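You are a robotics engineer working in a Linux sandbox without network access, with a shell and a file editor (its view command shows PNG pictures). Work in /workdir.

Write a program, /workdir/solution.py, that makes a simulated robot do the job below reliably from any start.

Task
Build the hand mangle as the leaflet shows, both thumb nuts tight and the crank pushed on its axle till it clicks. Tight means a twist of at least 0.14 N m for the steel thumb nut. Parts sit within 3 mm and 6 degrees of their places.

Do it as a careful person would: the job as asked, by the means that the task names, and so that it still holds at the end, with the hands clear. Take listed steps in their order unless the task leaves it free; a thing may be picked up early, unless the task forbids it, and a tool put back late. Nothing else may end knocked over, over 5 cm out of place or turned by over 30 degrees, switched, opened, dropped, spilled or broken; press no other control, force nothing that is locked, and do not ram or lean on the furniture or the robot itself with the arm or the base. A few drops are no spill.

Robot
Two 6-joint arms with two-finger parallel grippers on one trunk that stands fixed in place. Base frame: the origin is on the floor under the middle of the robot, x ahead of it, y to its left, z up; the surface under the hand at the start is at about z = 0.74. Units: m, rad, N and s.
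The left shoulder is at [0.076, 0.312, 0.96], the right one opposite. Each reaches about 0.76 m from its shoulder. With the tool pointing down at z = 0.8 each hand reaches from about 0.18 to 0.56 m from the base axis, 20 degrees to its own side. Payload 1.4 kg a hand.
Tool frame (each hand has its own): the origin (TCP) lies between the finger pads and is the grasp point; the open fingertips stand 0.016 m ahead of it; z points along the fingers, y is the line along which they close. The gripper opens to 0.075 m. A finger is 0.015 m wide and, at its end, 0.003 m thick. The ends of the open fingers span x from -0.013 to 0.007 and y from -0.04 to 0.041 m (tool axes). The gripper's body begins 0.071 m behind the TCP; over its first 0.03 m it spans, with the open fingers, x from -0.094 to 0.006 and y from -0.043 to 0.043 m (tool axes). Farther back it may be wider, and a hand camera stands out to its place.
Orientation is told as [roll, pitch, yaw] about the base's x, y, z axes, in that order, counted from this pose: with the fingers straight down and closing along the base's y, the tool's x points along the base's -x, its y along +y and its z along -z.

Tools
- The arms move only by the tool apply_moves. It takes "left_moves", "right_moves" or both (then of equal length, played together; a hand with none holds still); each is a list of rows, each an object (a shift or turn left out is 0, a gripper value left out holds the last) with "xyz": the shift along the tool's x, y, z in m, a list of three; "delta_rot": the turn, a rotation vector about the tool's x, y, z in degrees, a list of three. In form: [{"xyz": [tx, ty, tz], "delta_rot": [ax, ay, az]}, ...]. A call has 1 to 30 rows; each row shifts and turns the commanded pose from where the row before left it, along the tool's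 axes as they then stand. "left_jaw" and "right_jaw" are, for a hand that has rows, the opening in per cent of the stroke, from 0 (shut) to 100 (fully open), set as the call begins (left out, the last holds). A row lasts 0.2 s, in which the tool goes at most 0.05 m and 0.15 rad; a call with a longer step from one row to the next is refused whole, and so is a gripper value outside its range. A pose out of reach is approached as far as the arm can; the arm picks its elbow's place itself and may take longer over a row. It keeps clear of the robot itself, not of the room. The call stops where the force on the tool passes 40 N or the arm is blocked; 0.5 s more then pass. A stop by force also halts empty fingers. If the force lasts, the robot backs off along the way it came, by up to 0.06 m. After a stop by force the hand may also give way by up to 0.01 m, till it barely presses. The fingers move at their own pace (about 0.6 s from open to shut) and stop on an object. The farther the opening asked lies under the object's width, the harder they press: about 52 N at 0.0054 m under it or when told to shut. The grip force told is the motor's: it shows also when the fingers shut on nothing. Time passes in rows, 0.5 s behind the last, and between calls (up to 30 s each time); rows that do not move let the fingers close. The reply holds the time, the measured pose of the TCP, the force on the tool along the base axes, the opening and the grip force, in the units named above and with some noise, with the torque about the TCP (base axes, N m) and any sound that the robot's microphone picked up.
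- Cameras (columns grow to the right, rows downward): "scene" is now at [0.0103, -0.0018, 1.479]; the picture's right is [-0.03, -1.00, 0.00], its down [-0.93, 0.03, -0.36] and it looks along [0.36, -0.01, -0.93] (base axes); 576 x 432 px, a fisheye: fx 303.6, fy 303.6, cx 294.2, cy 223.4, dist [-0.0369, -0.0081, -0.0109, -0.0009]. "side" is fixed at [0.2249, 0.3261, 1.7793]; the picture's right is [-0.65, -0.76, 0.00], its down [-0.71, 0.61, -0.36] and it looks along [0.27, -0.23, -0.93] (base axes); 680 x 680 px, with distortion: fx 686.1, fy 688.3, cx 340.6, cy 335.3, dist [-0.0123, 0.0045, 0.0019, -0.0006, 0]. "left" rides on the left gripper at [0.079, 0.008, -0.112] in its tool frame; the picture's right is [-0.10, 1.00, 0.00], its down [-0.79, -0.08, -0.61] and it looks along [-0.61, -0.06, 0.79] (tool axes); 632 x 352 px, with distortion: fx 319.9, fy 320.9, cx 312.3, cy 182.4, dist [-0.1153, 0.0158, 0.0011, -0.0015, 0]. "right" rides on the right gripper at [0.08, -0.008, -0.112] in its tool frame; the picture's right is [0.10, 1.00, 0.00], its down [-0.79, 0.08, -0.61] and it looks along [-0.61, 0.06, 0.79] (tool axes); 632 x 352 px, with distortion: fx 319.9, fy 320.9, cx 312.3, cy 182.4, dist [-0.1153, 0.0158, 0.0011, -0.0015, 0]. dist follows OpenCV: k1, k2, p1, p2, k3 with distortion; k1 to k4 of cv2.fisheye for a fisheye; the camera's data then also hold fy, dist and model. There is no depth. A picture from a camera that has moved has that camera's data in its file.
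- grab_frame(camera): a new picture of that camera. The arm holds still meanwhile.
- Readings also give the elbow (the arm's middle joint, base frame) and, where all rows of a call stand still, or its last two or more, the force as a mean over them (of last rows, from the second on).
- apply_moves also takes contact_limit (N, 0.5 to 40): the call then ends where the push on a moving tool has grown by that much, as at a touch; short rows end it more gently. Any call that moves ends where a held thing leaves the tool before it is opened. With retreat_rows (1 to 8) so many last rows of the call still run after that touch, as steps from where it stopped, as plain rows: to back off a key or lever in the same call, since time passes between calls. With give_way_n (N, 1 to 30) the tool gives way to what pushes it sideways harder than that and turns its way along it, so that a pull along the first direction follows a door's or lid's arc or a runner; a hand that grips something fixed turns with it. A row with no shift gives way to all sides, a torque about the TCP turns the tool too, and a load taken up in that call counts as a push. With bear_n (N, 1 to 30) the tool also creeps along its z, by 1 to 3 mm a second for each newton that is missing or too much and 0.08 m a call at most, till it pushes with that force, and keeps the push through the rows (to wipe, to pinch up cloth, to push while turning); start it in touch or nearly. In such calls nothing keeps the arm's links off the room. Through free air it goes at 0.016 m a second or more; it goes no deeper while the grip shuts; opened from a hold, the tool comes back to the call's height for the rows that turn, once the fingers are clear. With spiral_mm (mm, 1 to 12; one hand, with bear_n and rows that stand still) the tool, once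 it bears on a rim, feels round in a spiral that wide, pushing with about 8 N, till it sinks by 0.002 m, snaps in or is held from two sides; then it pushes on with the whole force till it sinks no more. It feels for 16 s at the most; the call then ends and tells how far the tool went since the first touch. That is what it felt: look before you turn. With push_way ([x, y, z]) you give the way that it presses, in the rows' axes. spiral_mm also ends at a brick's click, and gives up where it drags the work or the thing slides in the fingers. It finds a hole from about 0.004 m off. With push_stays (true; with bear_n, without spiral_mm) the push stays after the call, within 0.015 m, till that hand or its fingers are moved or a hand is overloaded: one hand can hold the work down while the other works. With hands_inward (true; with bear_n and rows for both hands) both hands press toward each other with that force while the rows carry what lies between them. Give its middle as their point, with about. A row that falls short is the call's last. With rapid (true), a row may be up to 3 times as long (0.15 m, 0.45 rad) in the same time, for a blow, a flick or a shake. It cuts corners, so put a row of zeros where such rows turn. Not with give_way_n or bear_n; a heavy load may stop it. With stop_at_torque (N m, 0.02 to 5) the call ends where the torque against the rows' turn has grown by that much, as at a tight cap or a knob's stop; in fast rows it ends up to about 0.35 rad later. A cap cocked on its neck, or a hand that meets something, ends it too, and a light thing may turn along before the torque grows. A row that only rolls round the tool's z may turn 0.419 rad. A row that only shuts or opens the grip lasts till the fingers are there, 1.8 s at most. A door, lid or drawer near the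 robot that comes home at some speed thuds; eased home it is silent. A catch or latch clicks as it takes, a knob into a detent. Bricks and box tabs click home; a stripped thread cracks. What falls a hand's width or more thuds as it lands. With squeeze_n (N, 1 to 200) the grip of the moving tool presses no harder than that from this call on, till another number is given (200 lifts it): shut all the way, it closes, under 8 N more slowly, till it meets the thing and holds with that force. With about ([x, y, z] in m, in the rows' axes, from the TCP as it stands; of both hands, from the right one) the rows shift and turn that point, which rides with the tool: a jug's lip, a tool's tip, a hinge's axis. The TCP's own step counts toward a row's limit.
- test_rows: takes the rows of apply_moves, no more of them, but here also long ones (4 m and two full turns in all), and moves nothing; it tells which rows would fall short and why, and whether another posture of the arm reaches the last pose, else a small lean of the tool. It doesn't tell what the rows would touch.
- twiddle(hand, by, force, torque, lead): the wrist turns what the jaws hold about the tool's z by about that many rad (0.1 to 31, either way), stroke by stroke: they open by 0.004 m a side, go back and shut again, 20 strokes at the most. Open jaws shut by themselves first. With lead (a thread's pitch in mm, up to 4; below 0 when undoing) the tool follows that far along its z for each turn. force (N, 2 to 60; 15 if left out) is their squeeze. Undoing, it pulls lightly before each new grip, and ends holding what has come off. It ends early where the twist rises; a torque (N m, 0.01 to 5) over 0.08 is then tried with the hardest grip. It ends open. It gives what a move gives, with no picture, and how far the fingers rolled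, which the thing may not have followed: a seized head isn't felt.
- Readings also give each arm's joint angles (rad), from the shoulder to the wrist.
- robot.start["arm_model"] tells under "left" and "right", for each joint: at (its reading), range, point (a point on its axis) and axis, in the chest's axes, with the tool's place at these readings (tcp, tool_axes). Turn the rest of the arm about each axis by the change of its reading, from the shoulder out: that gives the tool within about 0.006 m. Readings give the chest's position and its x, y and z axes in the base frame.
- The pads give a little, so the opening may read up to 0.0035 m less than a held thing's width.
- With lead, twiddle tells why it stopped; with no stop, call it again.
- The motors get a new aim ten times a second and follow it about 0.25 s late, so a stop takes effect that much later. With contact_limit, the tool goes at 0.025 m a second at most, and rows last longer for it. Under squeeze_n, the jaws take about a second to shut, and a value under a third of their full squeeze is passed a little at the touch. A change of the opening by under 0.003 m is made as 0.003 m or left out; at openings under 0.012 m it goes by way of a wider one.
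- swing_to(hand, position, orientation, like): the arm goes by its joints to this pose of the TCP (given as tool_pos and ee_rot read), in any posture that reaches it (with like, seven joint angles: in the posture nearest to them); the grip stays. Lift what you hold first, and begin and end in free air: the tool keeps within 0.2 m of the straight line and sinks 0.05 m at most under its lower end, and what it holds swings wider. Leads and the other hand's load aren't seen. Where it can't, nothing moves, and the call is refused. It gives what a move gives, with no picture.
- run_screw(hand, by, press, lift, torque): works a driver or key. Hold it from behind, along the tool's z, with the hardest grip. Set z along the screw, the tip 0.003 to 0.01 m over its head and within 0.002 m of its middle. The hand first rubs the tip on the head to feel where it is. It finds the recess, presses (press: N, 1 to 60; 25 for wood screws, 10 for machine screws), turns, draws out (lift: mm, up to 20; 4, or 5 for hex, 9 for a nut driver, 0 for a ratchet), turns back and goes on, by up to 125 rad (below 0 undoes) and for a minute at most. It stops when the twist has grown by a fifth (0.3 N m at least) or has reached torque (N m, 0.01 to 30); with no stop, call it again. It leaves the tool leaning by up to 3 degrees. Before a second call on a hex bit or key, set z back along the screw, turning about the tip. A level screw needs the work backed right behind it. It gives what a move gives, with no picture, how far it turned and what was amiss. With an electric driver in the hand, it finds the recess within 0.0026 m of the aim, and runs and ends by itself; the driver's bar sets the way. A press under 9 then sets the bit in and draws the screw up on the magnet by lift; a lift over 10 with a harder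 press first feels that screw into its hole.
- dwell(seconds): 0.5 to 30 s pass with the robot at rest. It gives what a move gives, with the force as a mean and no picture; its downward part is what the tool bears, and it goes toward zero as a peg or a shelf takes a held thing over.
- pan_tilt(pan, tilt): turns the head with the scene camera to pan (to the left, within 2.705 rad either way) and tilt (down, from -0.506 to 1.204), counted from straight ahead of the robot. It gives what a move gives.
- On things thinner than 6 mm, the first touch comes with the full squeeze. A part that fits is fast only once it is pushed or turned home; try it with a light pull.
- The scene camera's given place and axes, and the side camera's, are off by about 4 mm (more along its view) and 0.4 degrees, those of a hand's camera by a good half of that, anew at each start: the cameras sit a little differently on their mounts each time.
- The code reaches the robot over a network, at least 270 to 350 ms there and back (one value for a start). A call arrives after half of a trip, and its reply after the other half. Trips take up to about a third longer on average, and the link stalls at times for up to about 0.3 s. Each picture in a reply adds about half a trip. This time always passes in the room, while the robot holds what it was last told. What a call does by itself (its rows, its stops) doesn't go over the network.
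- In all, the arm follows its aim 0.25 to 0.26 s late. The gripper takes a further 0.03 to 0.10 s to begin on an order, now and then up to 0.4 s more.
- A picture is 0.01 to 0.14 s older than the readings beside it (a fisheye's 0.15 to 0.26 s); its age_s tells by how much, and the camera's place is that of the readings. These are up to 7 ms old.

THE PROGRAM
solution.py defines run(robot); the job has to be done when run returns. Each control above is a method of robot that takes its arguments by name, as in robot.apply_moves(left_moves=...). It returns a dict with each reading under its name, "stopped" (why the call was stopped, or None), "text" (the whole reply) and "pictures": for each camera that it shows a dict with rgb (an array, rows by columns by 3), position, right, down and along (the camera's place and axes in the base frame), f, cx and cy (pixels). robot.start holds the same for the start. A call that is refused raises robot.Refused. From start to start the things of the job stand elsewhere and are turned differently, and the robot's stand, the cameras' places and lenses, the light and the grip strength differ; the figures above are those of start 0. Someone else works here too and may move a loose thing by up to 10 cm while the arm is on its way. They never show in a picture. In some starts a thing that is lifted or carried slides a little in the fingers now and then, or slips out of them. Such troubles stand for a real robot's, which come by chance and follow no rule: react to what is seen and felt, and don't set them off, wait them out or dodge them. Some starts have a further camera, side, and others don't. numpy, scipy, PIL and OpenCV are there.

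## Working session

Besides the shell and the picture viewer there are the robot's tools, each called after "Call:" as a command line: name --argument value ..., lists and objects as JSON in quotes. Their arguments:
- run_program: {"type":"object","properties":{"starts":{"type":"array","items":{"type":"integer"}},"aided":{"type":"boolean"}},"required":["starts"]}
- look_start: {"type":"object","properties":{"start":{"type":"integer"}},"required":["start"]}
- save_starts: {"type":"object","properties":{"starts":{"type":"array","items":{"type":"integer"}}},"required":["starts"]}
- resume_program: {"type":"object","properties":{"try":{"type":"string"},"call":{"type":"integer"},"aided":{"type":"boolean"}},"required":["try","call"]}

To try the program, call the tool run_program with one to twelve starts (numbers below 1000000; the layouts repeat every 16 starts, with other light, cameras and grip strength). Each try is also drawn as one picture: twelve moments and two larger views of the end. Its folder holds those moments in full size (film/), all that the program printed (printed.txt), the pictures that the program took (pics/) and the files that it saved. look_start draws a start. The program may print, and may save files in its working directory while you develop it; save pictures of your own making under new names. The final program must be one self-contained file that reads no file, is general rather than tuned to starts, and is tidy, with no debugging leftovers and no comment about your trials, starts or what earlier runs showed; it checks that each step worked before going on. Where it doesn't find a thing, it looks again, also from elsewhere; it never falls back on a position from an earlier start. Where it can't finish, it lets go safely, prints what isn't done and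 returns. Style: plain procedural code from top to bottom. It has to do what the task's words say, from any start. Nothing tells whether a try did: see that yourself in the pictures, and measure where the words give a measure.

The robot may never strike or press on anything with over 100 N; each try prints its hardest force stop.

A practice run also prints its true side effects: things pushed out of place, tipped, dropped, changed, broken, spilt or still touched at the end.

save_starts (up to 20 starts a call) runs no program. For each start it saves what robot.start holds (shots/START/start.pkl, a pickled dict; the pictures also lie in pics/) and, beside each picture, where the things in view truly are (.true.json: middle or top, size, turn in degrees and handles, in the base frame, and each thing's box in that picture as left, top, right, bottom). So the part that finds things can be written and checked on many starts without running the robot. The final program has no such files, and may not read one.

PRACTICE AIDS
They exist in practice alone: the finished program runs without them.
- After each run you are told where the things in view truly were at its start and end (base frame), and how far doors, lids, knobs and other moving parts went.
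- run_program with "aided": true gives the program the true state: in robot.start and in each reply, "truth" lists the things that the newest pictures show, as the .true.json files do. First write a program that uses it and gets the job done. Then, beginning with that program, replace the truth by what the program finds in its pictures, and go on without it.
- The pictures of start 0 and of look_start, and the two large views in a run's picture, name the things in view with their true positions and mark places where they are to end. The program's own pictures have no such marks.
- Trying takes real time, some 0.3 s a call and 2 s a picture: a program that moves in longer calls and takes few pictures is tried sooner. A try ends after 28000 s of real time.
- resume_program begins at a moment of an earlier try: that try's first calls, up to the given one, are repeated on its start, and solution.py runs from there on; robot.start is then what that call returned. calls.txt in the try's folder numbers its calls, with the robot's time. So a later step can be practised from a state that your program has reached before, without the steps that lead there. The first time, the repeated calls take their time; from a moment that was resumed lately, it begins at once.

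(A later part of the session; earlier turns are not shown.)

```bash
cd /workdir; cat src/f_planning.py src/g_start.py
```

```text
# ---------------------------------------------------------------- where the parts go, and how to hold them

def pair(kind, z, x=0, flip=0):
    return [(kind, at(x, STUD_Y, z)), (kind, at(-x, -STUD_Y, z) @ turn(EZ, flip))]


# The leaflet's steps, in their order.
SEATS = [('pan', at(z=BASE_TOP)), *pair('frame', BASE_TOP, flip=np.pi), *pair('lower_bearing', 44),
         ('lower_roller', at(z=64.5)), ('upper_roller', at(z=98.5)), *pair('upper_bearing', 100.4), *pair('buffer', 119),
         ('bar', at(z=135)), *pair('nut', 149, STUD_X), ('apron', at(SOCKET_X, 0, BASE_TOP)), ('crank', at(0, -117, 98.5))]
# How far before its seat a part first meets its guides, and how far before it the fingers may let go (mm).
ENTRY = dict(pan=5.5, frame=138, lower_bearing=72, lower_roller=57.5, upper_roller=23.5, upper_bearing=15.6, buffer=9,
             bar=25, nut=11, apron=14, crank=21)
LET_GO = dict(lower_bearing=(0, 10, 22, 36), upper_bearing=(0, 4, 7), nut=(6.5,), crank=(5,))
SYMMETRY = dict(dict.fromkeys(('pan', 'lower_bearing', 'upper_bearing', 'bar', 'apron'), turns(EZ, 2)),
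                frame=turns(EZ, 1), crank=turns(EZ, 1), nut=turns(EZ, 24), upper_roller=turns(EY, 36),
                lower_roller=products(turns(EZ, 2), turns(EY, 36)),
                buffer=products(turns(EZ, 24), about(8 * MM * EZ, turns(EX, 2))))
# A pinch: its point, the line that the fingers close along, the width there, and how much less it is liked.
BEARING_PINCHES = ([((x, 0, z), EY, 26, (z - 9) / 30 + abs(x) / 40) for x in (-5, 0, 5) for z in (9, 12, 15, 18)] +
                   [((0, y, z), EX, 26, .2 + (z - 9) / 30) for y in (-10, 10) for z in (9, 12, 15)])
ROLLER_PINCHES = [((0, y, 0), EX, 34, abs(y) / 120) for y in range(-60, 61, 20)]
PINCHES = dict(
    pan=[((0, y, z), EX, 55.6, abs(y) / 70 + z / 100) for y in range(-60, 61, 20) for z in (12, 16)],
    frame=[((0, 0, z), EX, 56, .1) for z in (60, 80)] + [((x, 0, z), EY, 15.6, 0) for x in (-18, 18) for z in (55, 70, 82)],
    lower_bearing=BEARING_PINCHES, upper_bearing=BEARING_PINCHES, lower_roller=ROLLER_PINCHES, upper_roller=ROLLER_PINCHES,
    buffer=[((0, 0, z), EY, 20.2, (z - 8) / 20) for z in (8, 10, 12)] + [((0, 0, 8), EZ, 16, .2)],
    bar=[((0, y, z), EX, 54, abs(y) / 150) for y in range(-60, 61, 20) for z in (7, 10)],
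    nut=[((0, 0, z), EY, 24, abs(z - 11) / 20) for z in (8, 11, 13)] + [((0, 0, 8.5), EZ, 17, .3)],
    apron=[((-5 * np.sin(a), y, 51.6 - 5 * np.cos(a)), (np.cos(a), 0, -np.sin(a)), 39.6, abs(y) / 200 + abs(a))
           for y in range(-60, 61, 20) for a in np.arange(-24, 25, 12) * DEG] + [((0, y, 25), EX, 12, .3) for y in (-42, 0, 42)] +
          [((x, y, 51.6), EZ, 8.2, .6) for x in (-15, 15) for y in range(-66, 67, 33)],
    crank=[((0, -15, z), EY, 6.7, .5) for z in (-25, -35)] + [((0, -10.5, 0), EY, 21, .5)] +
          [((0, y, -60), EZ, 24, .1) for y in (-32, -45)] + [((0, -10, 0), EX, 24, 0), ((0, -15, -35), EX, 23.2, 0)],
    board=[((-125, y, z), EY, 42.6, z / 20) for y in ROLLER_JIGS for z in (8.5, 9.5, 10.5, 11.5)] +
          [((x, APRON_JIG, z), EY, 26.8, z / 20) for x in (-27, -15) for z in (8.5, 10, 11.5)])
# The angles about y and about x at which a shape stands firmly.
RESTS = dict(dict.fromkeys(('frame', 'lower_bearing', 'upper_bearing'), ([0, 90, 180, 270], [90, 270])),
             pan=([0, 180], []), bar=([0, 90, 180, 270], []), buffer=([0, 90, 180], []), nut=([0, 45, 90, 180], []),
             apron=([0, 73.9, 180, -73.9], [62.5, -62.5]), crank=([90, 0, 270], []))
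PINCH_AT, OPEN_WIDER, RELEASE_WIDER = 10 * MM, 14 * MM, 7 * MM
STUD_BALLS = np.vstack([balls(grid([STUD_X * s], [STUD_Y * s], np.arange(STUD_TOP - 2, 60, -5)) * MM, 4) for s in BOTH])
SIGHT_BALLS = balls(np.linspace([0, 0, 10], [80, 0, -140], 12) * MM, 0)  # the camera's line of sight as the hand hovers
HANDLE_ROOM = box((-95, 30), (APRON_JIG - 32, APRON_JIG + 32), (0, 60), 'brown')
grasp_lists = {}


def grasps(kind):
    """The tool poses in a shape's frame at which the fingers fit round it, with widths and dislikes."""
    if kind not in grasp_lists:
        rows = []
        for point, axis, width, dislike in PINCHES[kind]:
            ways = products(bend(EY, axis), turns(EY, 36), turns(EZ, 2))
            G = at(*point) @ ways @ shift(-PINCH_AT * EZ)
            fits = np.min([clearance(G @ shift(-back * EZ), hand_balls(min(width * MM + OPEN_WIDER, .075)),
                                     [(SHAPES[kind], at())], .005) for back in (0, .015)], axis=0) > .002
            fits &= clearance(G, finger_balls(width * MM + .002), [(SHAPES[kind], at())], .005) > -.0005
            rows += [(g, width * MM, dislike) for g in G[fits]]
        grasp_lists[kind] = [np.array(column) for column in zip(*rows)]
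    return grasp_lists[kind]


def way_in(kind):
    return EY if kind == 'crank' else -EZ


def seat_poses(kind, seat):
    """The like poses of a part in its seat. The crank is put on hanging down, so that it does not swing."""
    return seat @ (turn(EY, np.arange(-30, 31, 10) * DEG) if kind == 'crank' else SYMMETRY[kind])


def filling(step):
    """The part that is in a step's seat, if any."""
    kind, seat = SEATS[step]
    return next((name for name in built_in() if KINDS[name] == kind and things[name]['seat'][1, 3] * seat[1, 3] > -.002), None)


def ease(hand, T, openings, posed, later=None):
    """Rates runs of tool poses T[run, step]: 1 for ample reach and room, below 0 where it can't be done.
    With later, the board is thought of as moved by that pose."""
    room = joints(hand, T if later is None else later @ T, False)[1].min(1)
    score = np.minimum(room - .03, 0) - 1
    for step in range(T.shape[1]):
        live = (room > .03) & (score > 0 if step else True)
        for opening in np.unique(openings[live, step]):
            i = np.flatnonzero(live & (openings[:, step] == opening))
            gap = clearance(T[i, step], BODY_BALLS, posed, .01) / .01
            clear = T[i[gap > 0], step]
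            fingers = np.minimum(clearance(clear, finger_balls(opening), posed, .004),
                                 clearance(inv(clear) @ own_pose('base'), STUD_BALLS, finger_bodies(opening), .004))
            gap[gap > 0] = np.minimum(gap[gap > 0], fingers / .004)
            score[i] = np.minimum(score[i], gap) if step else np.minimum(gap, (room[i] - .03) / .12)
    return np.where(score > 0, score * luck(hand, T[:, 0]), score)


def pick_ease(hand, T, width, posed, later=None):
    """Rates taking hold at the tool poses T: coming in along the fingers, and lifting."""
    runs = np.stack([T, T @ at(z=-25), at(z=18) @ T, at(z=38) @ T], 1)
    score = ease(hand, runs, np.minimum(width[:, None] + [OPEN_WIDER, OPEN_WIDER, 0, 0], .075), posed, later)
    unseen = clearance(T if later is None else later @ T, SIGHT_BALLS, [(TRUNK, stand())], .001) < 0
    return np.where((score > 0) & unseen, .4 * score, score)


def seat_ease(hand, kind, T, width, posed, later=None):
    """Rates the tool poses T at a part's seat, and tells how far before the seat to let go."""
    scores, drops, way = [], np.array(LET_GO.get(kind, [0])) * MM, way_in(kind)
    for drop in drops:
        end, entry = shift(-way * drop) @ T, shift(-way * (ENTRY[kind] + 14) * MM) @ T
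        runs = np.stack([end, end @ at(z=-25), shift(-way * (ENTRY[kind] * MM + drop) / 2) @ T, entry], 1)
        score = ease(hand, runs, width[:, None] + [RELEASE_WIDER, RELEASE_WIDER, 0, 0], posed, later)
        scores.append(np.where(score > 0, score * (1 - drop / .05), score))
    return np.max(scores, axis=0), drops[np.argmax(scores, axis=0)]


def surroundings(but, later=None, built=0):
    """The obstacles but some; with built, as they will be when so many steps are done."""
    back = at() if later is None else inv(later)
    posed = [(ROOM, back @ table()), (TRUNK, back @ stand())] + [(SHAPES['board'], at())] * ('board' not in but)
    done = [kind for kind, seat in SEATS[:built]]
    posed += [(bulk_of(name), own_pose(name)) for name, thing in things.items() if name not in but and not thing['hand']
              and (thing['seat'] is not None or KINDS[name] not in done or KINDS[name] == KINDS[but[0]])]
    return posed + [(SHAPES[kind], own_pose('base') @ seat) for step, (kind, seat) in enumerate(SEATS[:built]) if not filling(step)]


def pick_table(hand, name, later=None):
    """For each grasp: its rating where the thing lies now, and the best of its like tool poses."""
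    G, width, dislike = grasps(KINDS[name])
    T = (own_pose(name) @ SYMMETRY[KINDS[name]])[None] @ G[:, None]
    score = np.full(T.shape[:2], -1.)
    down = T[..., 2, 2] < -.2
    score[down] = pick_ease(hand, T[down], np.broadcast_to(width[:, None], down.shape)[down], surroundings([name], later), later)
    best = (score - .2 * strain(hand, T, later)).argmax(1)
    return score[np.arange(len(G)), best], T[np.arange(len(G)), best]


def strain(hand, T, later=None):
    """How far the wrist is from its middle, and the tool from pointing down."""
    q = joints(hand, T if later is None else later @ T, False)[0]
    return .15 * q[..., 5] ** 2 + .3 * (q[..., 4] - np.pi / 2) ** 2 + 1 + T[..., 2, 2]


def seat_table(hand, name, step, later=None):
    """For each grasp: its rating at the step's seat, the best of its like tool poses, and the gap to let go at."""
    kind, seat = SEATS[step]
    G, width, dislike = grasps(kind)
    T = seat_poses(kind, own_pose('base') @ seat)[None] @ G[:, None]
    score, drop = np.full(T.shape[:2], -1.), np.zeros(T.shape[:2])
    down = T[..., 2, 2] < dict(nut=-.93, apron=.1).get(kind, -.2)
    if kind == 'nut':  # with the wrist over the stud, the nut can be turned without the arm swinging round it
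        down &= T[..., 2, 0] < -.1
    score[down], drop[down] = seat_ease(hand, kind, T[down], np.broadcast_to(width[:, None], down.shape)[down],
                                        surroundings([name], later, step), later)
    best = np.arange(len(G)), (score - .2 * strain(hand, T, later)).argmax(1)
    return score[best], T[best], drop[best]


def together(*scores):
    low = np.min(scores, axis=0)
    return np.where(low > 0, np.sqrt(np.abs(low)) + .3 * np.mean(scores, axis=0), low - 5)


def direct_plan(name, step, later=None):
    """The best way to take a thing from where it lies straight to the step's seat; also the score if it lay ideally."""
    G, width, dislike = grasps(KINDS[name])
    plans, ideal = [], -9
    for hand in SIDE:
        taking, take = pick_table(hand, name, later)
        setting, goal, drop = seat_table(hand, name, step, later)
        cost = .5 * dislike + .1 * strain(hand, goal, later)
        score = together(taking, setting) - cost - .05 * strain(hand, take, later)
        j, ideal = score.argmax(), max(ideal, (together(np.ones(len(G)), setting) - cost).max())
        plans.append(dict(score=score[j], hand=hand, take=inv(own_pose(name)) @ take[j], width=width[j],
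                          goal=goal[j], grasp=G[j], drop=drop[j], lean=0))
    return dict(max(plans, key=lambda plan: plan['score']), ideal=ideal)


def grounded(kind, T):
    return shift(-((T[..., 2, :3] @ SHAPES[kind]['V'].T).min(-1) + T[..., 2, 3])[..., None] * EZ) @ T


def rests(kind):
    """The poses in which a shape stands on a flat top, the usual one first."""
    sideways, endways = RESTS.get(kind, ([0], []))
    return grounded(kind, np.array([turn(EY, a * DEG) for a in sideways] + [turn(EX, a * DEG) for a in endways]))


def flat_ease(T, width):
    """Rates tool poses by the hand's room over a flat top at height 0."""
    def room(B):
        return (T[..., 2, :3] @ B[:, :3].T + T[..., 2, 3:] - B[:, 3]).min(-1)
    fingers = room(balls([finger['V'] for finger in FINGERS.values()], 0)) - np.abs(T[..., 2, 1]) * (width + OPEN_WIDER) / 2
    return np.minimum(np.minimum(room(BODY_BALLS) / .01, fingers / .004), 1)


def reach_ease(hand, T, later=None):
    room = joints(hand, T if later is None else later @ T, False)[1]
    return np.minimum((room - .06) / .15, 1)


def free_places(name, rest):
    """Poses on the board in which a thing would lie well clear of the others."""
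    kind = KINDS[name]
    centred = shift(-move(rest, SHAPES[kind]['mid']) * [1, 1, 0])
    step, count = (32, 12) if SHAPES[kind]['radius'] < .03 else (12, 24)
    T = products(shift(grid(np.arange(-200, 69, step), np.arange(-346, 320, step), [0]) * MM), turns(EZ, count), centred)
    points = move(rest, skin(bulk_of(name)['pieces'], 4)) * [1, 1, 0]
    points = points[peaks(np.linalg.norm(points - points.mean(0), axis=1), points, .007, 250)] + 6.5 * MM * EZ  # its footprint
    P = move(T, points) / MM
    T = T[((P[..., 0] > BOARD_X[0] + 20) & (P[..., 0] < BOARD_X[1] - 5) & (P[..., 1] > BOARD_Y[0] + 8) & (P[..., 1] < BOARD_Y[1] - 8)).all(1)]
    jigs = dict(SHAPES['board'], pieces=SHAPES['board']['pieces'][1:] + [HANDLE_ROOM])
    gap = np.minimum(clearance(T, balls(points, 0), [(jigs, at())], .02) * 2, clearance(T, balls(points, 0), surroundings([name])[3:], .04))
    some = np.flatnonzero(gap > .009)
    if count > 12 and len(some):
        some = some[peaks(gap[some], np.c_[T[some, :2, 3], T[some, :2, 0] * .04], .015, 400)]
    return T[some], gap[some] / .04


def chosen_ease(name, choices, T, later=None):
    """Rates taking hold of a thing at the tool poses T, each with its choice of hand and grasp."""
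    score, width = np.zeros(len(T)), grasps(KINDS[name])[1][choices[:, 1]]
    for h in np.unique(choices[:, 0]):
        own = choices[:, 0] == h
        score[own] = pick_ease(list(SIDE)[h], T[own], width[own], surroundings([name], later), later)
    return score


def staging_plan(name, step, later=None):
    """The best way to lay a thing down anew so that it can go to its seat from there, or be set upright."""
    kind = KINDS[name]
    G, width, dislike = grasps(kind)
    tilts = np.array([0, -10, 10, -20, 20] if SHAPES[kind]['radius'] < .03 else [0]) * DEG
    R = rests(kind)
    # put_down[rest, tilt, grasp]: the tool's pose as the thing, tilted about the line of the pinch, touches the top
    put_down = grounded(kind, R[:, None, None] @ G @ turn(EY, tilts)[:, None] @ inv(G)) @ G
    putting = np.minimum(flat_ease(put_down, width), np.where(np.abs(put_down[..., 2, 1]) < .6, 1 - np.abs(tilts)[:, None] * 1.8, -1))
    lying = flat_ease(R[:, None] @ G, width)
    taking, take = zip(*(pick_table(hand, name) for hand in SIDE))
    setting = np.array([seat_table(hand, name, step, later)[0] for hand in SIDE])
    # onwards[rest, hand, grasp]: how well it goes on from there, to the seat or else to a further rest
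    onwards = together(*np.broadcast_arrays(lying[:, None], setting)) - .7 * (np.arange(len(R)) > 0)[:, None, None]
    links = together(*np.broadcast_arrays(lying[:, None], putting.max(1)))
    for _ in range(2):
        onwards[1:] = np.maximum(onwards, (links + onwards.max((1, 2))[:, None] - 3).max(1)[:, None])[1:]
    hands, plans = list(SIDE), []
    for r, (rest, onward) in enumerate(zip(R, onwards)):
        now = together(*np.broadcast_arrays(np.array(taking), putting[r].max(0))) - .5 * dislike
        if now.max() < -4 or onward.max() < -4:
            continue
        places, roomy = free_places(name, rest)
        if not len(places):
            continue
        ranked, then = [], None if r else later
        for liking, poses, moved in ((now, put_down[r, putting[r].argmax(0), np.arange(len(G))], None), (onward - .5 * dislike, rest @ G, then)):
            options = [(h, j) for h in range(2) for j in peaks(liking[h], np.c_[G[:, :3, 1:3].reshape(-1, 6), G[:, :3, 3] * 10], .2, 7) if liking[h, j] > -4]
            T = np.array([places @ poses[j] for h, j in options])
            score = np.array([liking[h, j] + 1.5 * reach_ease(hands[h], t, moved) - .1 * strain(hands[h], t, moved) for (h, j), t in zip(options, T)])
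            ranked.append((np.array(options)[score.argmax(0)], T[score.argmax(0), np.arange(len(places))], score.max(0)))
        (first, goal, a), (second, again, b) = ranked
        far = np.linalg.norm(places[:, :3, 3] - middle(name), axis=1)
        total = a + .7 * b + (1.5 if kind == 'apron' else .7) * roomy - .6 * far - world['staged'].count((name, r)) * (1.5 if r else .5)
        some = np.array(peaks(total, places[:, :2, [0, 3]].reshape(-1, 4) * [.025, 1, .025, 1], .02, 250))
        here = chosen_ease(name, first[some], at(z=1) @ goal[some])
        score = total[some] + together(here) + .2 * together(chosen_ease(name, second[some], again[some], then))
        if here.max() > 0:
            i = some[score.argmax()]
            h, j = first[i]
            plans.append(dict(score=score.max(), hand=hands[h], take=inv(own_pose(name)) @ take[h][j], width=width[j],
                              goal=goal[i], grasp=G[j], rest=places[i] @ rest, label=(name, r)))
    return max(plans, key=lambda plan: plan['score'], default=None)


def putting_plan(name):
    """The best place for a held thing as it now lies in the fingers; failing that, where it was taken from."""
    hand, kind = things[name]['hand'], KINDS[name]
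    grasp, origin = inv(own_pose(name)), arms[hand]['origin']
    options = []
    if kind in ('lower_roller', 'upper_roller', 'bar'):
        lying = products(JIG_PLACES[name], turns(EZ, 2), SYMMETRY[kind])
        options.append((lying, np.ones(len(lying))))
    for r, rest in enumerate(rests(kind) if 'roller' not in kind else []):
        places, roomy = free_places(name, rest)
        lying = rest @ SYMMETRY[kind]
        lying = lying[(flat_ease(lying @ grasp, origin['width']) - (lying @ grasp)[:, 2, 2]).argmax()]
        options.append((places @ lying, .7 * roomy + 2 * flat_ease(lying @ grasp, origin['width']) - 2 - (r > 0)))
    lying, liking = (np.concatenate(column) for column in zip(*options))
    T = lying @ grasp
    liking += 1.5 * reach_ease(hand, T) + luck(hand, T) - .3 * strain(hand, T) - np.linalg.norm(T[:, :3, 3] - middle(name), axis=1)
    some = peaks(liking, np.c_[T[:, :3, 3], T[:, :3, 0] * .05], .015, 40)
    score = pick_ease(hand, at(z=1) @ T[some], np.full(len(some), origin['width']), surroundings([name]))
    best = some[(together(score) + liking[some]).argmax()]
    return dict(origin, goal=T[best], grasp=grasp, rest=lying[best]) if score.max() > 0 else origin


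def handle_plan(hand, later, but=()):
    """The best hold on a jig for one hand to move the board by later, with some things thought away."""
    G, width, dislike = grasps('board')
    own = np.flatnonzero((G[:, 1, 3] * SIDE[hand] > 0) & (G[:, 2, 2] < -.2))
    G, width = G[own], width[own]
    runs, openings = np.stack([G, G @ at(z=-25), G], 1), width[:, None] + [OPEN_WIDER, OPEN_WIDER, 0]
    scores = [ease(hand, runs, openings, surroundings([*but, 'board'], moved), moved) for moved in (None, later)]
    # the command has to lead the soft wrist by much, and must still be within the joints' range
    q = joints(hand, np.array([G, later @ G]), False)[0]
    lead = pressing(hand, q, 12 * (unit(move(later, G[0, :3, 3]) - G[0, :3, 3]) + EZ))
    spare = np.minimum(np.minimum(q + lead - Q_LOW, Q_HIGH - q - lead).min((0, 2)), 0)
    j = (together(*scores) - dislike[own] + 3 * spare - np.abs(lead).max((0, 2))).argmax()
    return dict(score=together(*scores)[j], take=G[j], width=width[j])


# ---------------------------------------------------------------- finding the kit

JIG_PLACES = dict(
    frame_1=at(FRAME_JIGS[0], 195) @ turn(EZ, np.pi / 2), frame_2=at(FRAME_JIGS[1], 195) @ turn(EZ, np.pi / 2),
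    lower_roller=at(-65, ROLLER_JIGS[0], 17) @ turn(EZ, -np.pi / 2), upper_roller=at(-65, ROLLER_JIGS[1], 17) @ turn(EZ, -np.pi / 2),
    bar=at(*BAR_JIG, 8))


def find_board(robot):
    """Finds the board with the head camera."""
    for tilt in (1.1, .95, 1.2):
        note(robot.pan_tilt(pan=0, tilt=tilt))
        note(robot.dwell(seconds=.5))
        pic = take_picture(robot, 'scene')
        forget('head', spread(4, 8))
        forget('stand', np.array([60, 80, 4, .1, .1, 100]) * 1e-3)
        put('base', at(), spread(.01, .01))
        for name, T in JIG_PLACES.items():
            put(name, T, spread(1, 15) * ON_FLAT)
        if digest(pic, 20000)['match'] > .35:
            return True
    return False


SURVEY = np.array([(x, y, 0) for x, y in ((-60, 140), (-110, 290), (-245, 310), (-245, 170), (-245, 20), (-70, -130), (-245, -130),
                                          (-245, -270), (-245, -390), (-100, -385), (30, -400), (70, -260))]) * MM


def survey(robot):
    """Looks over the whole board, left hand first."""
    for target in SURVEY:
        view(robot, target, .22 if target[0] < -.1 else .26, ['left' if target[1] > -.05 else 'right'])
    return True


def find(robot, name):
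    """Looks round until a thing is found, beginning where it was last."""
    beside = np.array([[-.1, .43, 0], [-.1, -.47, 0], [.11, -.4, 0], [.09, .2, 0], [.09, -.1, 0]])
    targets = np.vstack([SURVEY, move(table(), beside)])
    if name in world['last']:
        last = move(world['last'][name], shape_of(name)['mid'])
        targets = np.vstack([[last] * 2, targets[np.argsort(np.linalg.norm(targets - last, axis=1))]])
    for count, target in enumerate([*targets, *targets]):
        askew = .6 * (-1) ** (count + count // len(targets))
        vote = discover(name, album)
        if .05 < vote < .7:
            place = middle(name)
            del things[name]
            view(robot, place, .19 + SHAPES[KINDS[name]]['radius'] / 2, askew=askew)
            vote = discover(name, album)
        if vote > (.35 if count < len(targets) else .2):
            return True
        things.pop(name, None)
        view(robot, target, .24, askew=askew)
    return False


def find_all(robot):
    """Finds the things whose place is not known, the large ones first. Tells whether all are found."""
    return all([name in things or find(robot, name) for name in sorted(KINDS, key=lambda name: -shape_of(name)['radius'])])
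```

```bash
cd /workdir; cat src/h_handling.py src/i_pressing.py src/i_screwing.py
```

```text
# ---------------------------------------------------------------- taking hold and letting go

SQUEEZE = dict(buffer=5)
SLIDE = np.array([4, .5, 4, 40, 150, 40]) * 1e-3


def hover(robot, hand, T, width):
    """Brings the open fingers just before the tool pose T, and looks."""
    world['intent'] = hand, T
    q, room = joints(hand, T @ shift(np.outer([.05, .043, .036], -EZ)))
    travel(robot, hand, q[np.minimum(room, .03).argmax()])
    glide(robot, hand, run_up(hand, T @ at(z=-28), T[:3, 2], .012), **jaw(hand, width + OPEN_WIDER))
    look(robot, hand)


def come_to(robot, hand, name, plan):
    """Brings the open fingers round a thing. Tells whether the thing was there as planned."""
    planned, V = own_pose(name), shape_of(name)['V']
    hover(robot, hand, planned @ plan['take'], plan['width'])
    if name not in things or np.linalg.norm(move(own_pose(name), V) - move(planned, V), axis=1).max() > .006:
        return False
    arrive(robot, hand, own_pose(name) @ plan['take'])
    return True


def pick(robot, name, plan):
    """Grips a thing and lifts it. Tells whether it is held."""
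    hand, arm = plan['hand'], arms[plan['hand']]
    if not come_to(robot, hand, name, plan):
        return False
    lying = own_pose(name) @ plan['take'] @ inv(plan['grasp'])
    set_jaws(robot, hand, 0, 10 if KINDS[name] in SQUEEZE else 6, strict=False, squeeze_n=SQUEEZE.get(KINDS[name], 200))
    album.clear()
    if not -.003 - .004 * (KINDS[name] in SQUEEZE) < arm['opening'] - plan['width'] < .002:
        if arm['opening'] < .002:
            world['misses'].append((KINDS[name], middle(name)))
        shun()
        let_go(robot, hand, plan['width'] + OPEN_WIDER)
        del things[name]
        return False
    # the pads centre the thing and square it up; along them it stays where it was
    off = untwist(inv(tool(hand)) @ lying @ plan['grasp']) * [1, 0, 1, 0, 1, 0]
    put(name, twist(off) @ inv(plan['grasp']), np.array([1, .6, 1, 15, 30, 15]) * 1e-3, hand)
    arm.update(grip=arm['opening'], origin=dict(plan, goal=tool(hand), rest=lying))
    withdraw(robot, hand, name, .035)
    return True


def let_go(robot, hand, opening):
    """Opens the fingers without a jerk and draws back along them until they are clear."""
    play(robot, {hand: between([arms[hand]['aim'], relax(hand)], [.5, 1])}, strict=False)
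    set_jaws(robot, hand, opening, strict=False)
    name = held(hand)
    if name:
        put(name, where(name), spread(2, 30))
    T = tool(hand) @ shift(np.outer([*np.arange(.035, .1, .01), .028, .02], -EZ))
    room = np.minimum(clearance(T, hand_balls(opening), obstacles(hand), .012), joints(hand, T)[1])
    straight(robot, hand, T[room.argmax()], .007)
    album.clear()


def check_grip(robot, name, eyes):
    """Looks at a held thing, which may have slid in the fingers. Tells whether it looks as it should."""
    arm = arms[things[name]['hand']]
    if arm['opening'] < .6 * arm['grip']:
        raise Stopped('slipped out')
    unsettle(name, np.array([1.2, .1, 1.2, 3, 20, 3]) * 1e-3)
    match, amount = confirm([look(robot, hand) for hand in eyes], name, SLIDE)
    return match > .25 or amount < 15


def carrying(name, poses, near, axis=None):
    """The tool pose, as like the one given as can be, that brings a held thing to one of the poses.
    The thing may be turned about its axis."""
    options = poses @ inv(own_pose(name))
    best = (options[:, :3, :3] * near[:3, :3]).sum((1, 2)).argmax()
    if axis is None:
        return options[best]
    angle = untwist(near @ inv(options[best]))[3:] @ poses[best, :3, :3] @ axis
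    return poses[best] @ turn(axis, angle) @ inv(own_pose(name))


def lay_down(robot, name, plan):
    """Sets a held thing down at its planned place."""
    hand, kind = plan['hand'], KINDS[name]
    poses = plan['goal'] @ inv(plan['grasp']) @ SYMMETRY[kind]
    world['intent'] = hand, plan['goal']
    travel(robot, hand, joints(hand, at(z=35) @ carrying(name, poses, plan['goal'], AXIS.get(kind)))[0])
    check_grip(robot, name, [hand])
    T = carrying(name, poses, plan['goal'], AXIS.get(kind))
    glide(robot, hand, run_up(hand, at(z=9) @ T, -EZ, .012))
    straight(robot, hand, at(z=-1.5) @ T, .003)
    if miss(hand, T, PINCH_AT * EZ)[2] > .004 + shape_of(name)['radius'] / 10:
        raise Stopped('does not come down')
    off = untwist(where(name) @ inv(T @ own_pose(name)))[5] * EZ
    there = about(middle(name), spin(off)) @ shift((middle(name) - move(T @ own_pose(name), shape_of(name)['mid'])) * [1, 1, 0])
    let_go(robot, hand, plan['width'] + OPEN_WIDER)
    put(name, there @ plan['rest'], spread(2, 2 / shape_of(name)['radius']) * ON_FLAT)
    look(robot, hand)


def restage(robot, name, step, later=None):
    """Lays a thing down anew, better for the step. Tells whether there was a way to."""
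    plan = staging_plan(name, step, later)
    if plan and pick(robot, name, plan):
        lay_down(robot, name, plan)
        world['staged'].append(plan['label'])
    return plan is not None


def free_hands(robot, anywhere):
    """After a stop: draws the hands back, and lays down what one still holds, at need anywhere."""
    note(robot.dwell(seconds=.6))
    album.clear()
    for hand in sorted(SIDE, key=lambda hand: bool(held(hand))):
        arm, name = arms[hand], held(hand)
        if name and arm['opening'] < .6 * arm['grip']:
            world['last'][name] = grounded(KINDS[name], where(name))
            del things[name]
        elif name and anywhere:
            T = shift(np.outer(np.arange(0, .4, .003), -EZ)) @ tool(hand)
            straight(robot, hand, T[np.argmax(clearance(T, laden_balls(hand), obstacles(hand)) < .003)])
            let_go(robot, hand, arm['opening'] + OPEN_WIDER)
        elif name:
            withdraw(robot, hand, name)
            lay_down(robot, name, putting_plan(name))
        elif arm['adrift'] or arm['busy']:
            let_go(robot, hand, arm['opening'] + RELEASE_WIDER)
        arm['busy'] = False


def withdraw(robot, hand, name, least=.01):
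    """Takes a held thing straight out of the guides that it may be in."""
    back = -way_in(KINDS[name]) if middle(name)[2] > .04 else EZ
    lifts = np.arange(least, .17, .01)
    gaps = clearance(shift(np.outer(lifts, back)) @ where(name), balls(SKIN[KINDS[name]], 0), surroundings([name]))
    straight(robot, hand, shift(back * lifts[np.argmax(gaps > .008)]) @ tool(hand), .008)


# ---------------------------------------------------------------- moving the board

def drag_board(robot, goal, tolerance):
    """Moves the board by its jigs until the robot stands at goal on it. Tells whether it got there."""
    for hand, arm in arms.items():
        plan = handle_plan(hand, stand() @ inv(goal))
        if plan['score'] < 0:
            raise Stopped('no room to take hold of the board')
        hover(robot, hand, plan['take'], plan['width'])
        arrive(robot, hand, at(z=-1.5) @ plan['take'])
        arm['busy'] = True
        set_jaws(robot, hand, 0, 4, squeeze_n=200)
        if abs(arm['opening'] - plan['width']) > .0045:
            raise Stopped('no hold on the board')
    grips, pulls = {hand: tool(hand) for hand in SIDE}, dict.fromkeys(SIDE, 5.)
    for _ in range(30):
        if board_error(goal) < tolerance or any(arm['opening'] < .02 for arm in arms.values()):
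            break
        haul(robot, grips, twist(untwist(stand() @ inv(goal)) * min(1, .015 / board_error(goal)) * [1, 1, 0, 0, 0, 1]), pulls)
    play(robot, {hand: between([arms[hand]['aim'], relax(hand)], [.25, .5, .75, 1]) for hand in SIDE}, strict=False)
    follow_board(grips)
    world['failed'].clear()
    for hand, arm in arms.items():
        let_go(robot, hand, arm['opening'] + OPEN_WIDER)
    for hand, arm in arms.items():
        arm['busy'] = False
        look(robot, hand)
    return board_error(goal) < 2 * tolerance


def haul(robot, grips, step, pulls):
    """Moves the gripped board by one step, learning the pull that this takes. Pulling upward too eases the friction."""
    ways = {hand: unit((step @ T - T)[:3, 3]) for hand, T in grips.items()}
    play_together(robot, {hand: pushing(hand, step @ grips[hand], pulls[hand] * ways[hand] + (pulls[hand] + 2) * EZ, PINCH_AT * EZ, .004)
                          for hand in SIDE})
    for hand in SIDE:
        pulls[hand] = np.clip(pulls[hand] - 80 * miss(hand, step @ grips[hand], PINCH_AT * EZ) @ ways[hand], 0, 13)
    follow_board(grips)


def follow_board(grips):
    """Reckons where the board is from the two hands that hold it."""
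    holds, tips = (move(np.array(poses), PINCH_AT * EZ) * [1, 1, 0] for poses in ([*grips.values()], [tool(hand) for hand in SIDE]))
    swing = about(holds.mean(0), bend(unit(holds[1] - holds[0]), unit(tips[1] - tips[0])))
    world['stand'] = inv(shift((tips - holds).mean(0)) @ swing) @ stand()
    world['X'][SLOT['stand']] = 0
    loosen('stand', np.array([1.5, 1.5, 0, 0, 0, 4]) * 1e-3)


def board_error(goal):
    """How far the mangle's base is from where it would be with the robot standing at goal."""
    ends = np.array([[0, .13, 0], [0, -.13, 0]])
    return np.linalg.norm((move(stand() @ inv(goal), ends) - ends)[:, :2], axis=1).max()


# ---------------------------------------------------------------- pressing with the fingertips

TIP = 16 * MM * EZ


def poke_pose(hand, point, way, force):
    """The best tool pose for the shut fingertips to press on a point."""
    a, b, roll = grid(np.arange(-40, 41, 10), np.arange(-40, 41, 10), np.arange(0, 360, 30)).T * DEG
    T = shift(point) @ bend(EZ, way + 1e-6 * EX) @ spin(np.c_[a, b, 0 * a]) @ turn(EZ, roll) @ shift(-TIP)
    score = ease(hand, np.stack([shift(-way * back) @ T for back in (.008, .04)], 1), np.zeros((len(T), 2)), obstacles(hand))
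    q = joints(hand, T, False)[0]
    lead = pressing(hand, q, force * way, TIP)
    score = together(score) - 3 * np.abs(lead).max(1) - .3 * np.hypot(a, b) - .1 * q[:, 5] ** 2 - .3 * (q[:, 4] - np.pi / 2) ** 2
    return T[score.argmax()]


def poke(robot, hand, point, way, force):
    """Brings the shut fingertips just before a point, to press on it. Returns the tool's pose at the touch."""
    T = poke_pose(hand, point, way, force)
    world['intent'] = hand, shift(-way * .008) @ T
    travel(robot, hand, joints(hand, shift(-way * .04) @ T)[0])
    for _ in range(3):
        glide(robot, hand, run_up(hand, shift(-way * .009) @ T, way, .012), **jaw(hand, 0))
        look(robot, hand)
        if np.linalg.norm(np.cross(miss(hand, T, TIP), way)) < .002:
            break
    arms[hand]['busy'] = True
    return T


def back_off(robot, ways):
    """Eases the hands' push and draws them back against their ways."""
    play(robot, {hand: between([arms[hand]['aim'], relax(hand)], [.2, .4, .6, .8, 1]) for hand in ways}, strict=False)
    for hand, way in ways.items():
        straight(robot, hand, shift(-way * .035) @ tool(hand), .007)
        arms[hand]['busy'] = False


def make_room(robot, side):
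    """Pushes the upper roller by its axle away from a side, to leave room there for the flange of a bearing."""
    name, hand, way = 'upper_roller', 'left' if side > 0 else 'right', -side * EY
    end = max(telling_points(name), key=lambda point: point[1] * side)
    point = move(own_pose(name), end)
    wanted = (move(own_pose('base') @ things[name]['seat'], end) - point) @ way + .0025
    T = poke(robot, hand, point, way, 6)
    for force in (0, 2, 4, 6):
        play(robot, {hand: pushing(hand, shift(way * wanted) @ T, force * way, TIP)})
        pushed = miss(hand, T, TIP) @ way
        if pushed > wanted - .001:
            break
    back_off(robot, {hand: way})
    put(name, shift(way * np.clip(pushed, 0, max(wanted - .0025, 0) + .001)) @ own_pose(name), np.array([.5, 2, .5, 5, 5, 5]) * 1e-3, seat=things[name]['seat'])
    jolt(1)


def press_crank(robot):
    """Presses the crank along its axle while the left hand backs the mangle up. Tells whether it clicked."""
    ways = dict(left=-EY, right=EY)
    points = dict(left=move(own_pose('base'), np.array([-18, STUD_Y + 7.8, 82]) * MM), right=move(own_pose('crank'), -21 * MM * EY))
    limits = dict(left=.009, right=(own_pose('base') @ things['crank']['seat'] - own_pose('crank'))[1, 3] + .011)
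    touches = {hand: poke(robot, hand, points[hand], ways[hand], 25) for hand in SIDE}
    for force in (0, *range(2, 36, 3)):
        forces, paths = dict(left=max(force - 10, 0), right=force), {}
        for hand, way in ways.items():
            reached = miss(hand, touches[hand], TIP) @ way
            paths[hand] = pushing(hand, shift(way * max(reached + .002, 0)) @ touches[hand], forces[hand] * way, TIP)
        play_together(robot, paths)
        if world['clicks'] or any(miss(hand, touches[hand], TIP) @ way > limits[hand] for hand, way in ways.items()):
            break
    back_off(robot, ways)
    jolt(1.5)
    unsettle('crank', np.array([1, 4, 1, 20, 100, 20]) * 1e-3)
    if not sits(robot, 'crank', ['right'], np.array([2, 4, 2, 40, 100, 40]) * 1e-3) and not world['clicks']:
        things['crank']['seat'] = None
    return world['clicks'] > 0


# ---------------------------------------------------------------- the thumb nuts

LEAD = 1 * MM / (2 * np.pi)
TIGHT = .22
NOTCH = 2 * np.pi / 48
NUT_GRIP = at(z=13) @ DOWN @ turn(EY, -14 * DEG) @ shift(-PINCH_AT * EZ)  # the wrist stands over the stud


def wind(robot, hand, centre, sense):
    """Turns a held nut about its stud, clockwise for sense 1, as far as the wrist goes, pressing it down lightly."""
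    angles = np.arange(1, 30 if sense > 0 else 16) * NOTCH
    path, room = joints(hand, about(centre, turn(-EZ * sense, angles)) @ tool(hand))
    path = path[np.minimum.accumulate(room + (angles < .2)) > .08]
    play(robot, {hand: ahead_of(hand, path)[0] + pressing(hand, path, -2.5 * EZ)})


def start_thread(robot, step, plan):
    """Turns a nut back to find the thread, and then on."""
    park(robot, OTHER[plan['hand']])
    for sense in (-1, 1):
        wind(robot, plan['hand'], seat_of(step)[:3, 3], sense)
    plan.update(goal=tool(plan['hand']), eyes=[plan['hand']])


def nut_height(name):
    """How far a nut is above its seat."""
    return own_pose(name)[2, 3] - things[name]['seat'][2, 3]


def stroke_poses(hand, name):
    """The tool poses of the longest clockwise stroke that a hand can make on a nut."""
    centre = (own_pose('base') @ things[name]['seat'])[:3, 3] + max(nut_height(name), 0) * EZ
    T = shift(centre) @ turn(-EZ, np.arange(48) * NOTCH) @ NUT_GRIP
    q, room = joints(hand, T)
    order = np.argsort(-SIDE[hand] * q[:, 5])
    runs = np.split(order, np.flatnonzero(np.diff(room[order] > .08)) + 1)
    return T[max(runs, key=lambda run: len(run) * (room[run[0]] > .08))]


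def stroke(robot, hand, name, fine):
    """One stroke on a nut: a long one under a light grip, or a short slow one under a firm grip.
    Tells whether the twist rose to that of a tight nut."""
    arm = arms[hand]
    path = joints(hand, stroke_poses(hand, name))[0]
    now, first = np.abs(path[:, 5] - arm['q'][5]).argmin(), fine * (len(path) // 2)
    glide(robot, hand, between(path, np.linspace(now, first, abs(now - first) + 2)))
    set_jaws(robot, hand, 0, 4, squeeze_n=42 if fine else 16)
    if not .019 < arm['opening'] < .027:
        things[name]['seat'] = None
        raise Stopped('no nut between the fingers')
    path, began = between(path, first + np.linspace(0, 2.6, 29)) if fine else path[1:], arm['q'][5]
    press = pressing(hand, path, -2 * EZ * (nut_height(name) > .005))
    press[-3:] = 0
    try:
        reply = play(robot, {hand: ahead_of(hand, path)[0] + press}, stop_at_torque=TIGHT)
        resisted = reply[hand + '_torque'][2] > TIGHT + .07
        play(robot, {hand: [relax(hand)]})
    except Stopped as stop:
        if any(word in str(stop) for word in ('held back', 'blocked', 'passed its limit')):
            raise
        resisted = True
    sunk = np.clip(abs(arm['q'][5] - began) * LEAD, 0, max(nut_height(name), 0))
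    set_jaws(robot, hand, .024 + OPEN_WIDER)
    regain_aim(robot, hand)
    put(name, shift(-sunk * EZ) @ own_pose(name), np.array([.5, .5, .7, 10, 10, 10]) * 1e-3, seat=things[name]['seat'])
    return resisted


def tighten(robot, name):
    """Runs a nut down and turns it till it is tight. Tells whether it is."""
    hand = 'left' if middle(name)[1] > 0 else 'right'
    T = stroke_poses(hand, name)
    hover(robot, hand, T[len(T) // 2], .024)
    T = stroke_poses(hand, name)
    arms[hand]['busy'] = True
    arrive(robot, hand, T[len(T) // 2])
    fine = nut_height(name) < .0008
    for count in range(30):
        resisted = stroke(robot, hand, name, fine)
        if fine and resisted:
            break
        fine = resisted or not fine and (nut_height(name) < .0006 or count > 14)
        if count % 3 == 2:
            jolt(.5)
            look(robot, hand)
    let_go(robot, hand, .024 + OPEN_WIDER)
    arms[hand]['busy'] = False
    jolt(.7)
    for other in built_in():
        if KINDS[other] in ('bar', 'buffer', 'nut'):
            unsettle(other, np.array([.3, .3, 1.5, 15, 15, 3]) * 1e-3)
    confirm([look(robot, hand)], name, np.array([1, 1, 4, 20, 20, 20]) * 1e-3)
    if fine and resisted and nut_height(name) < .0035:
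        world['tight'].add(name)
    return name in world['tight']
```

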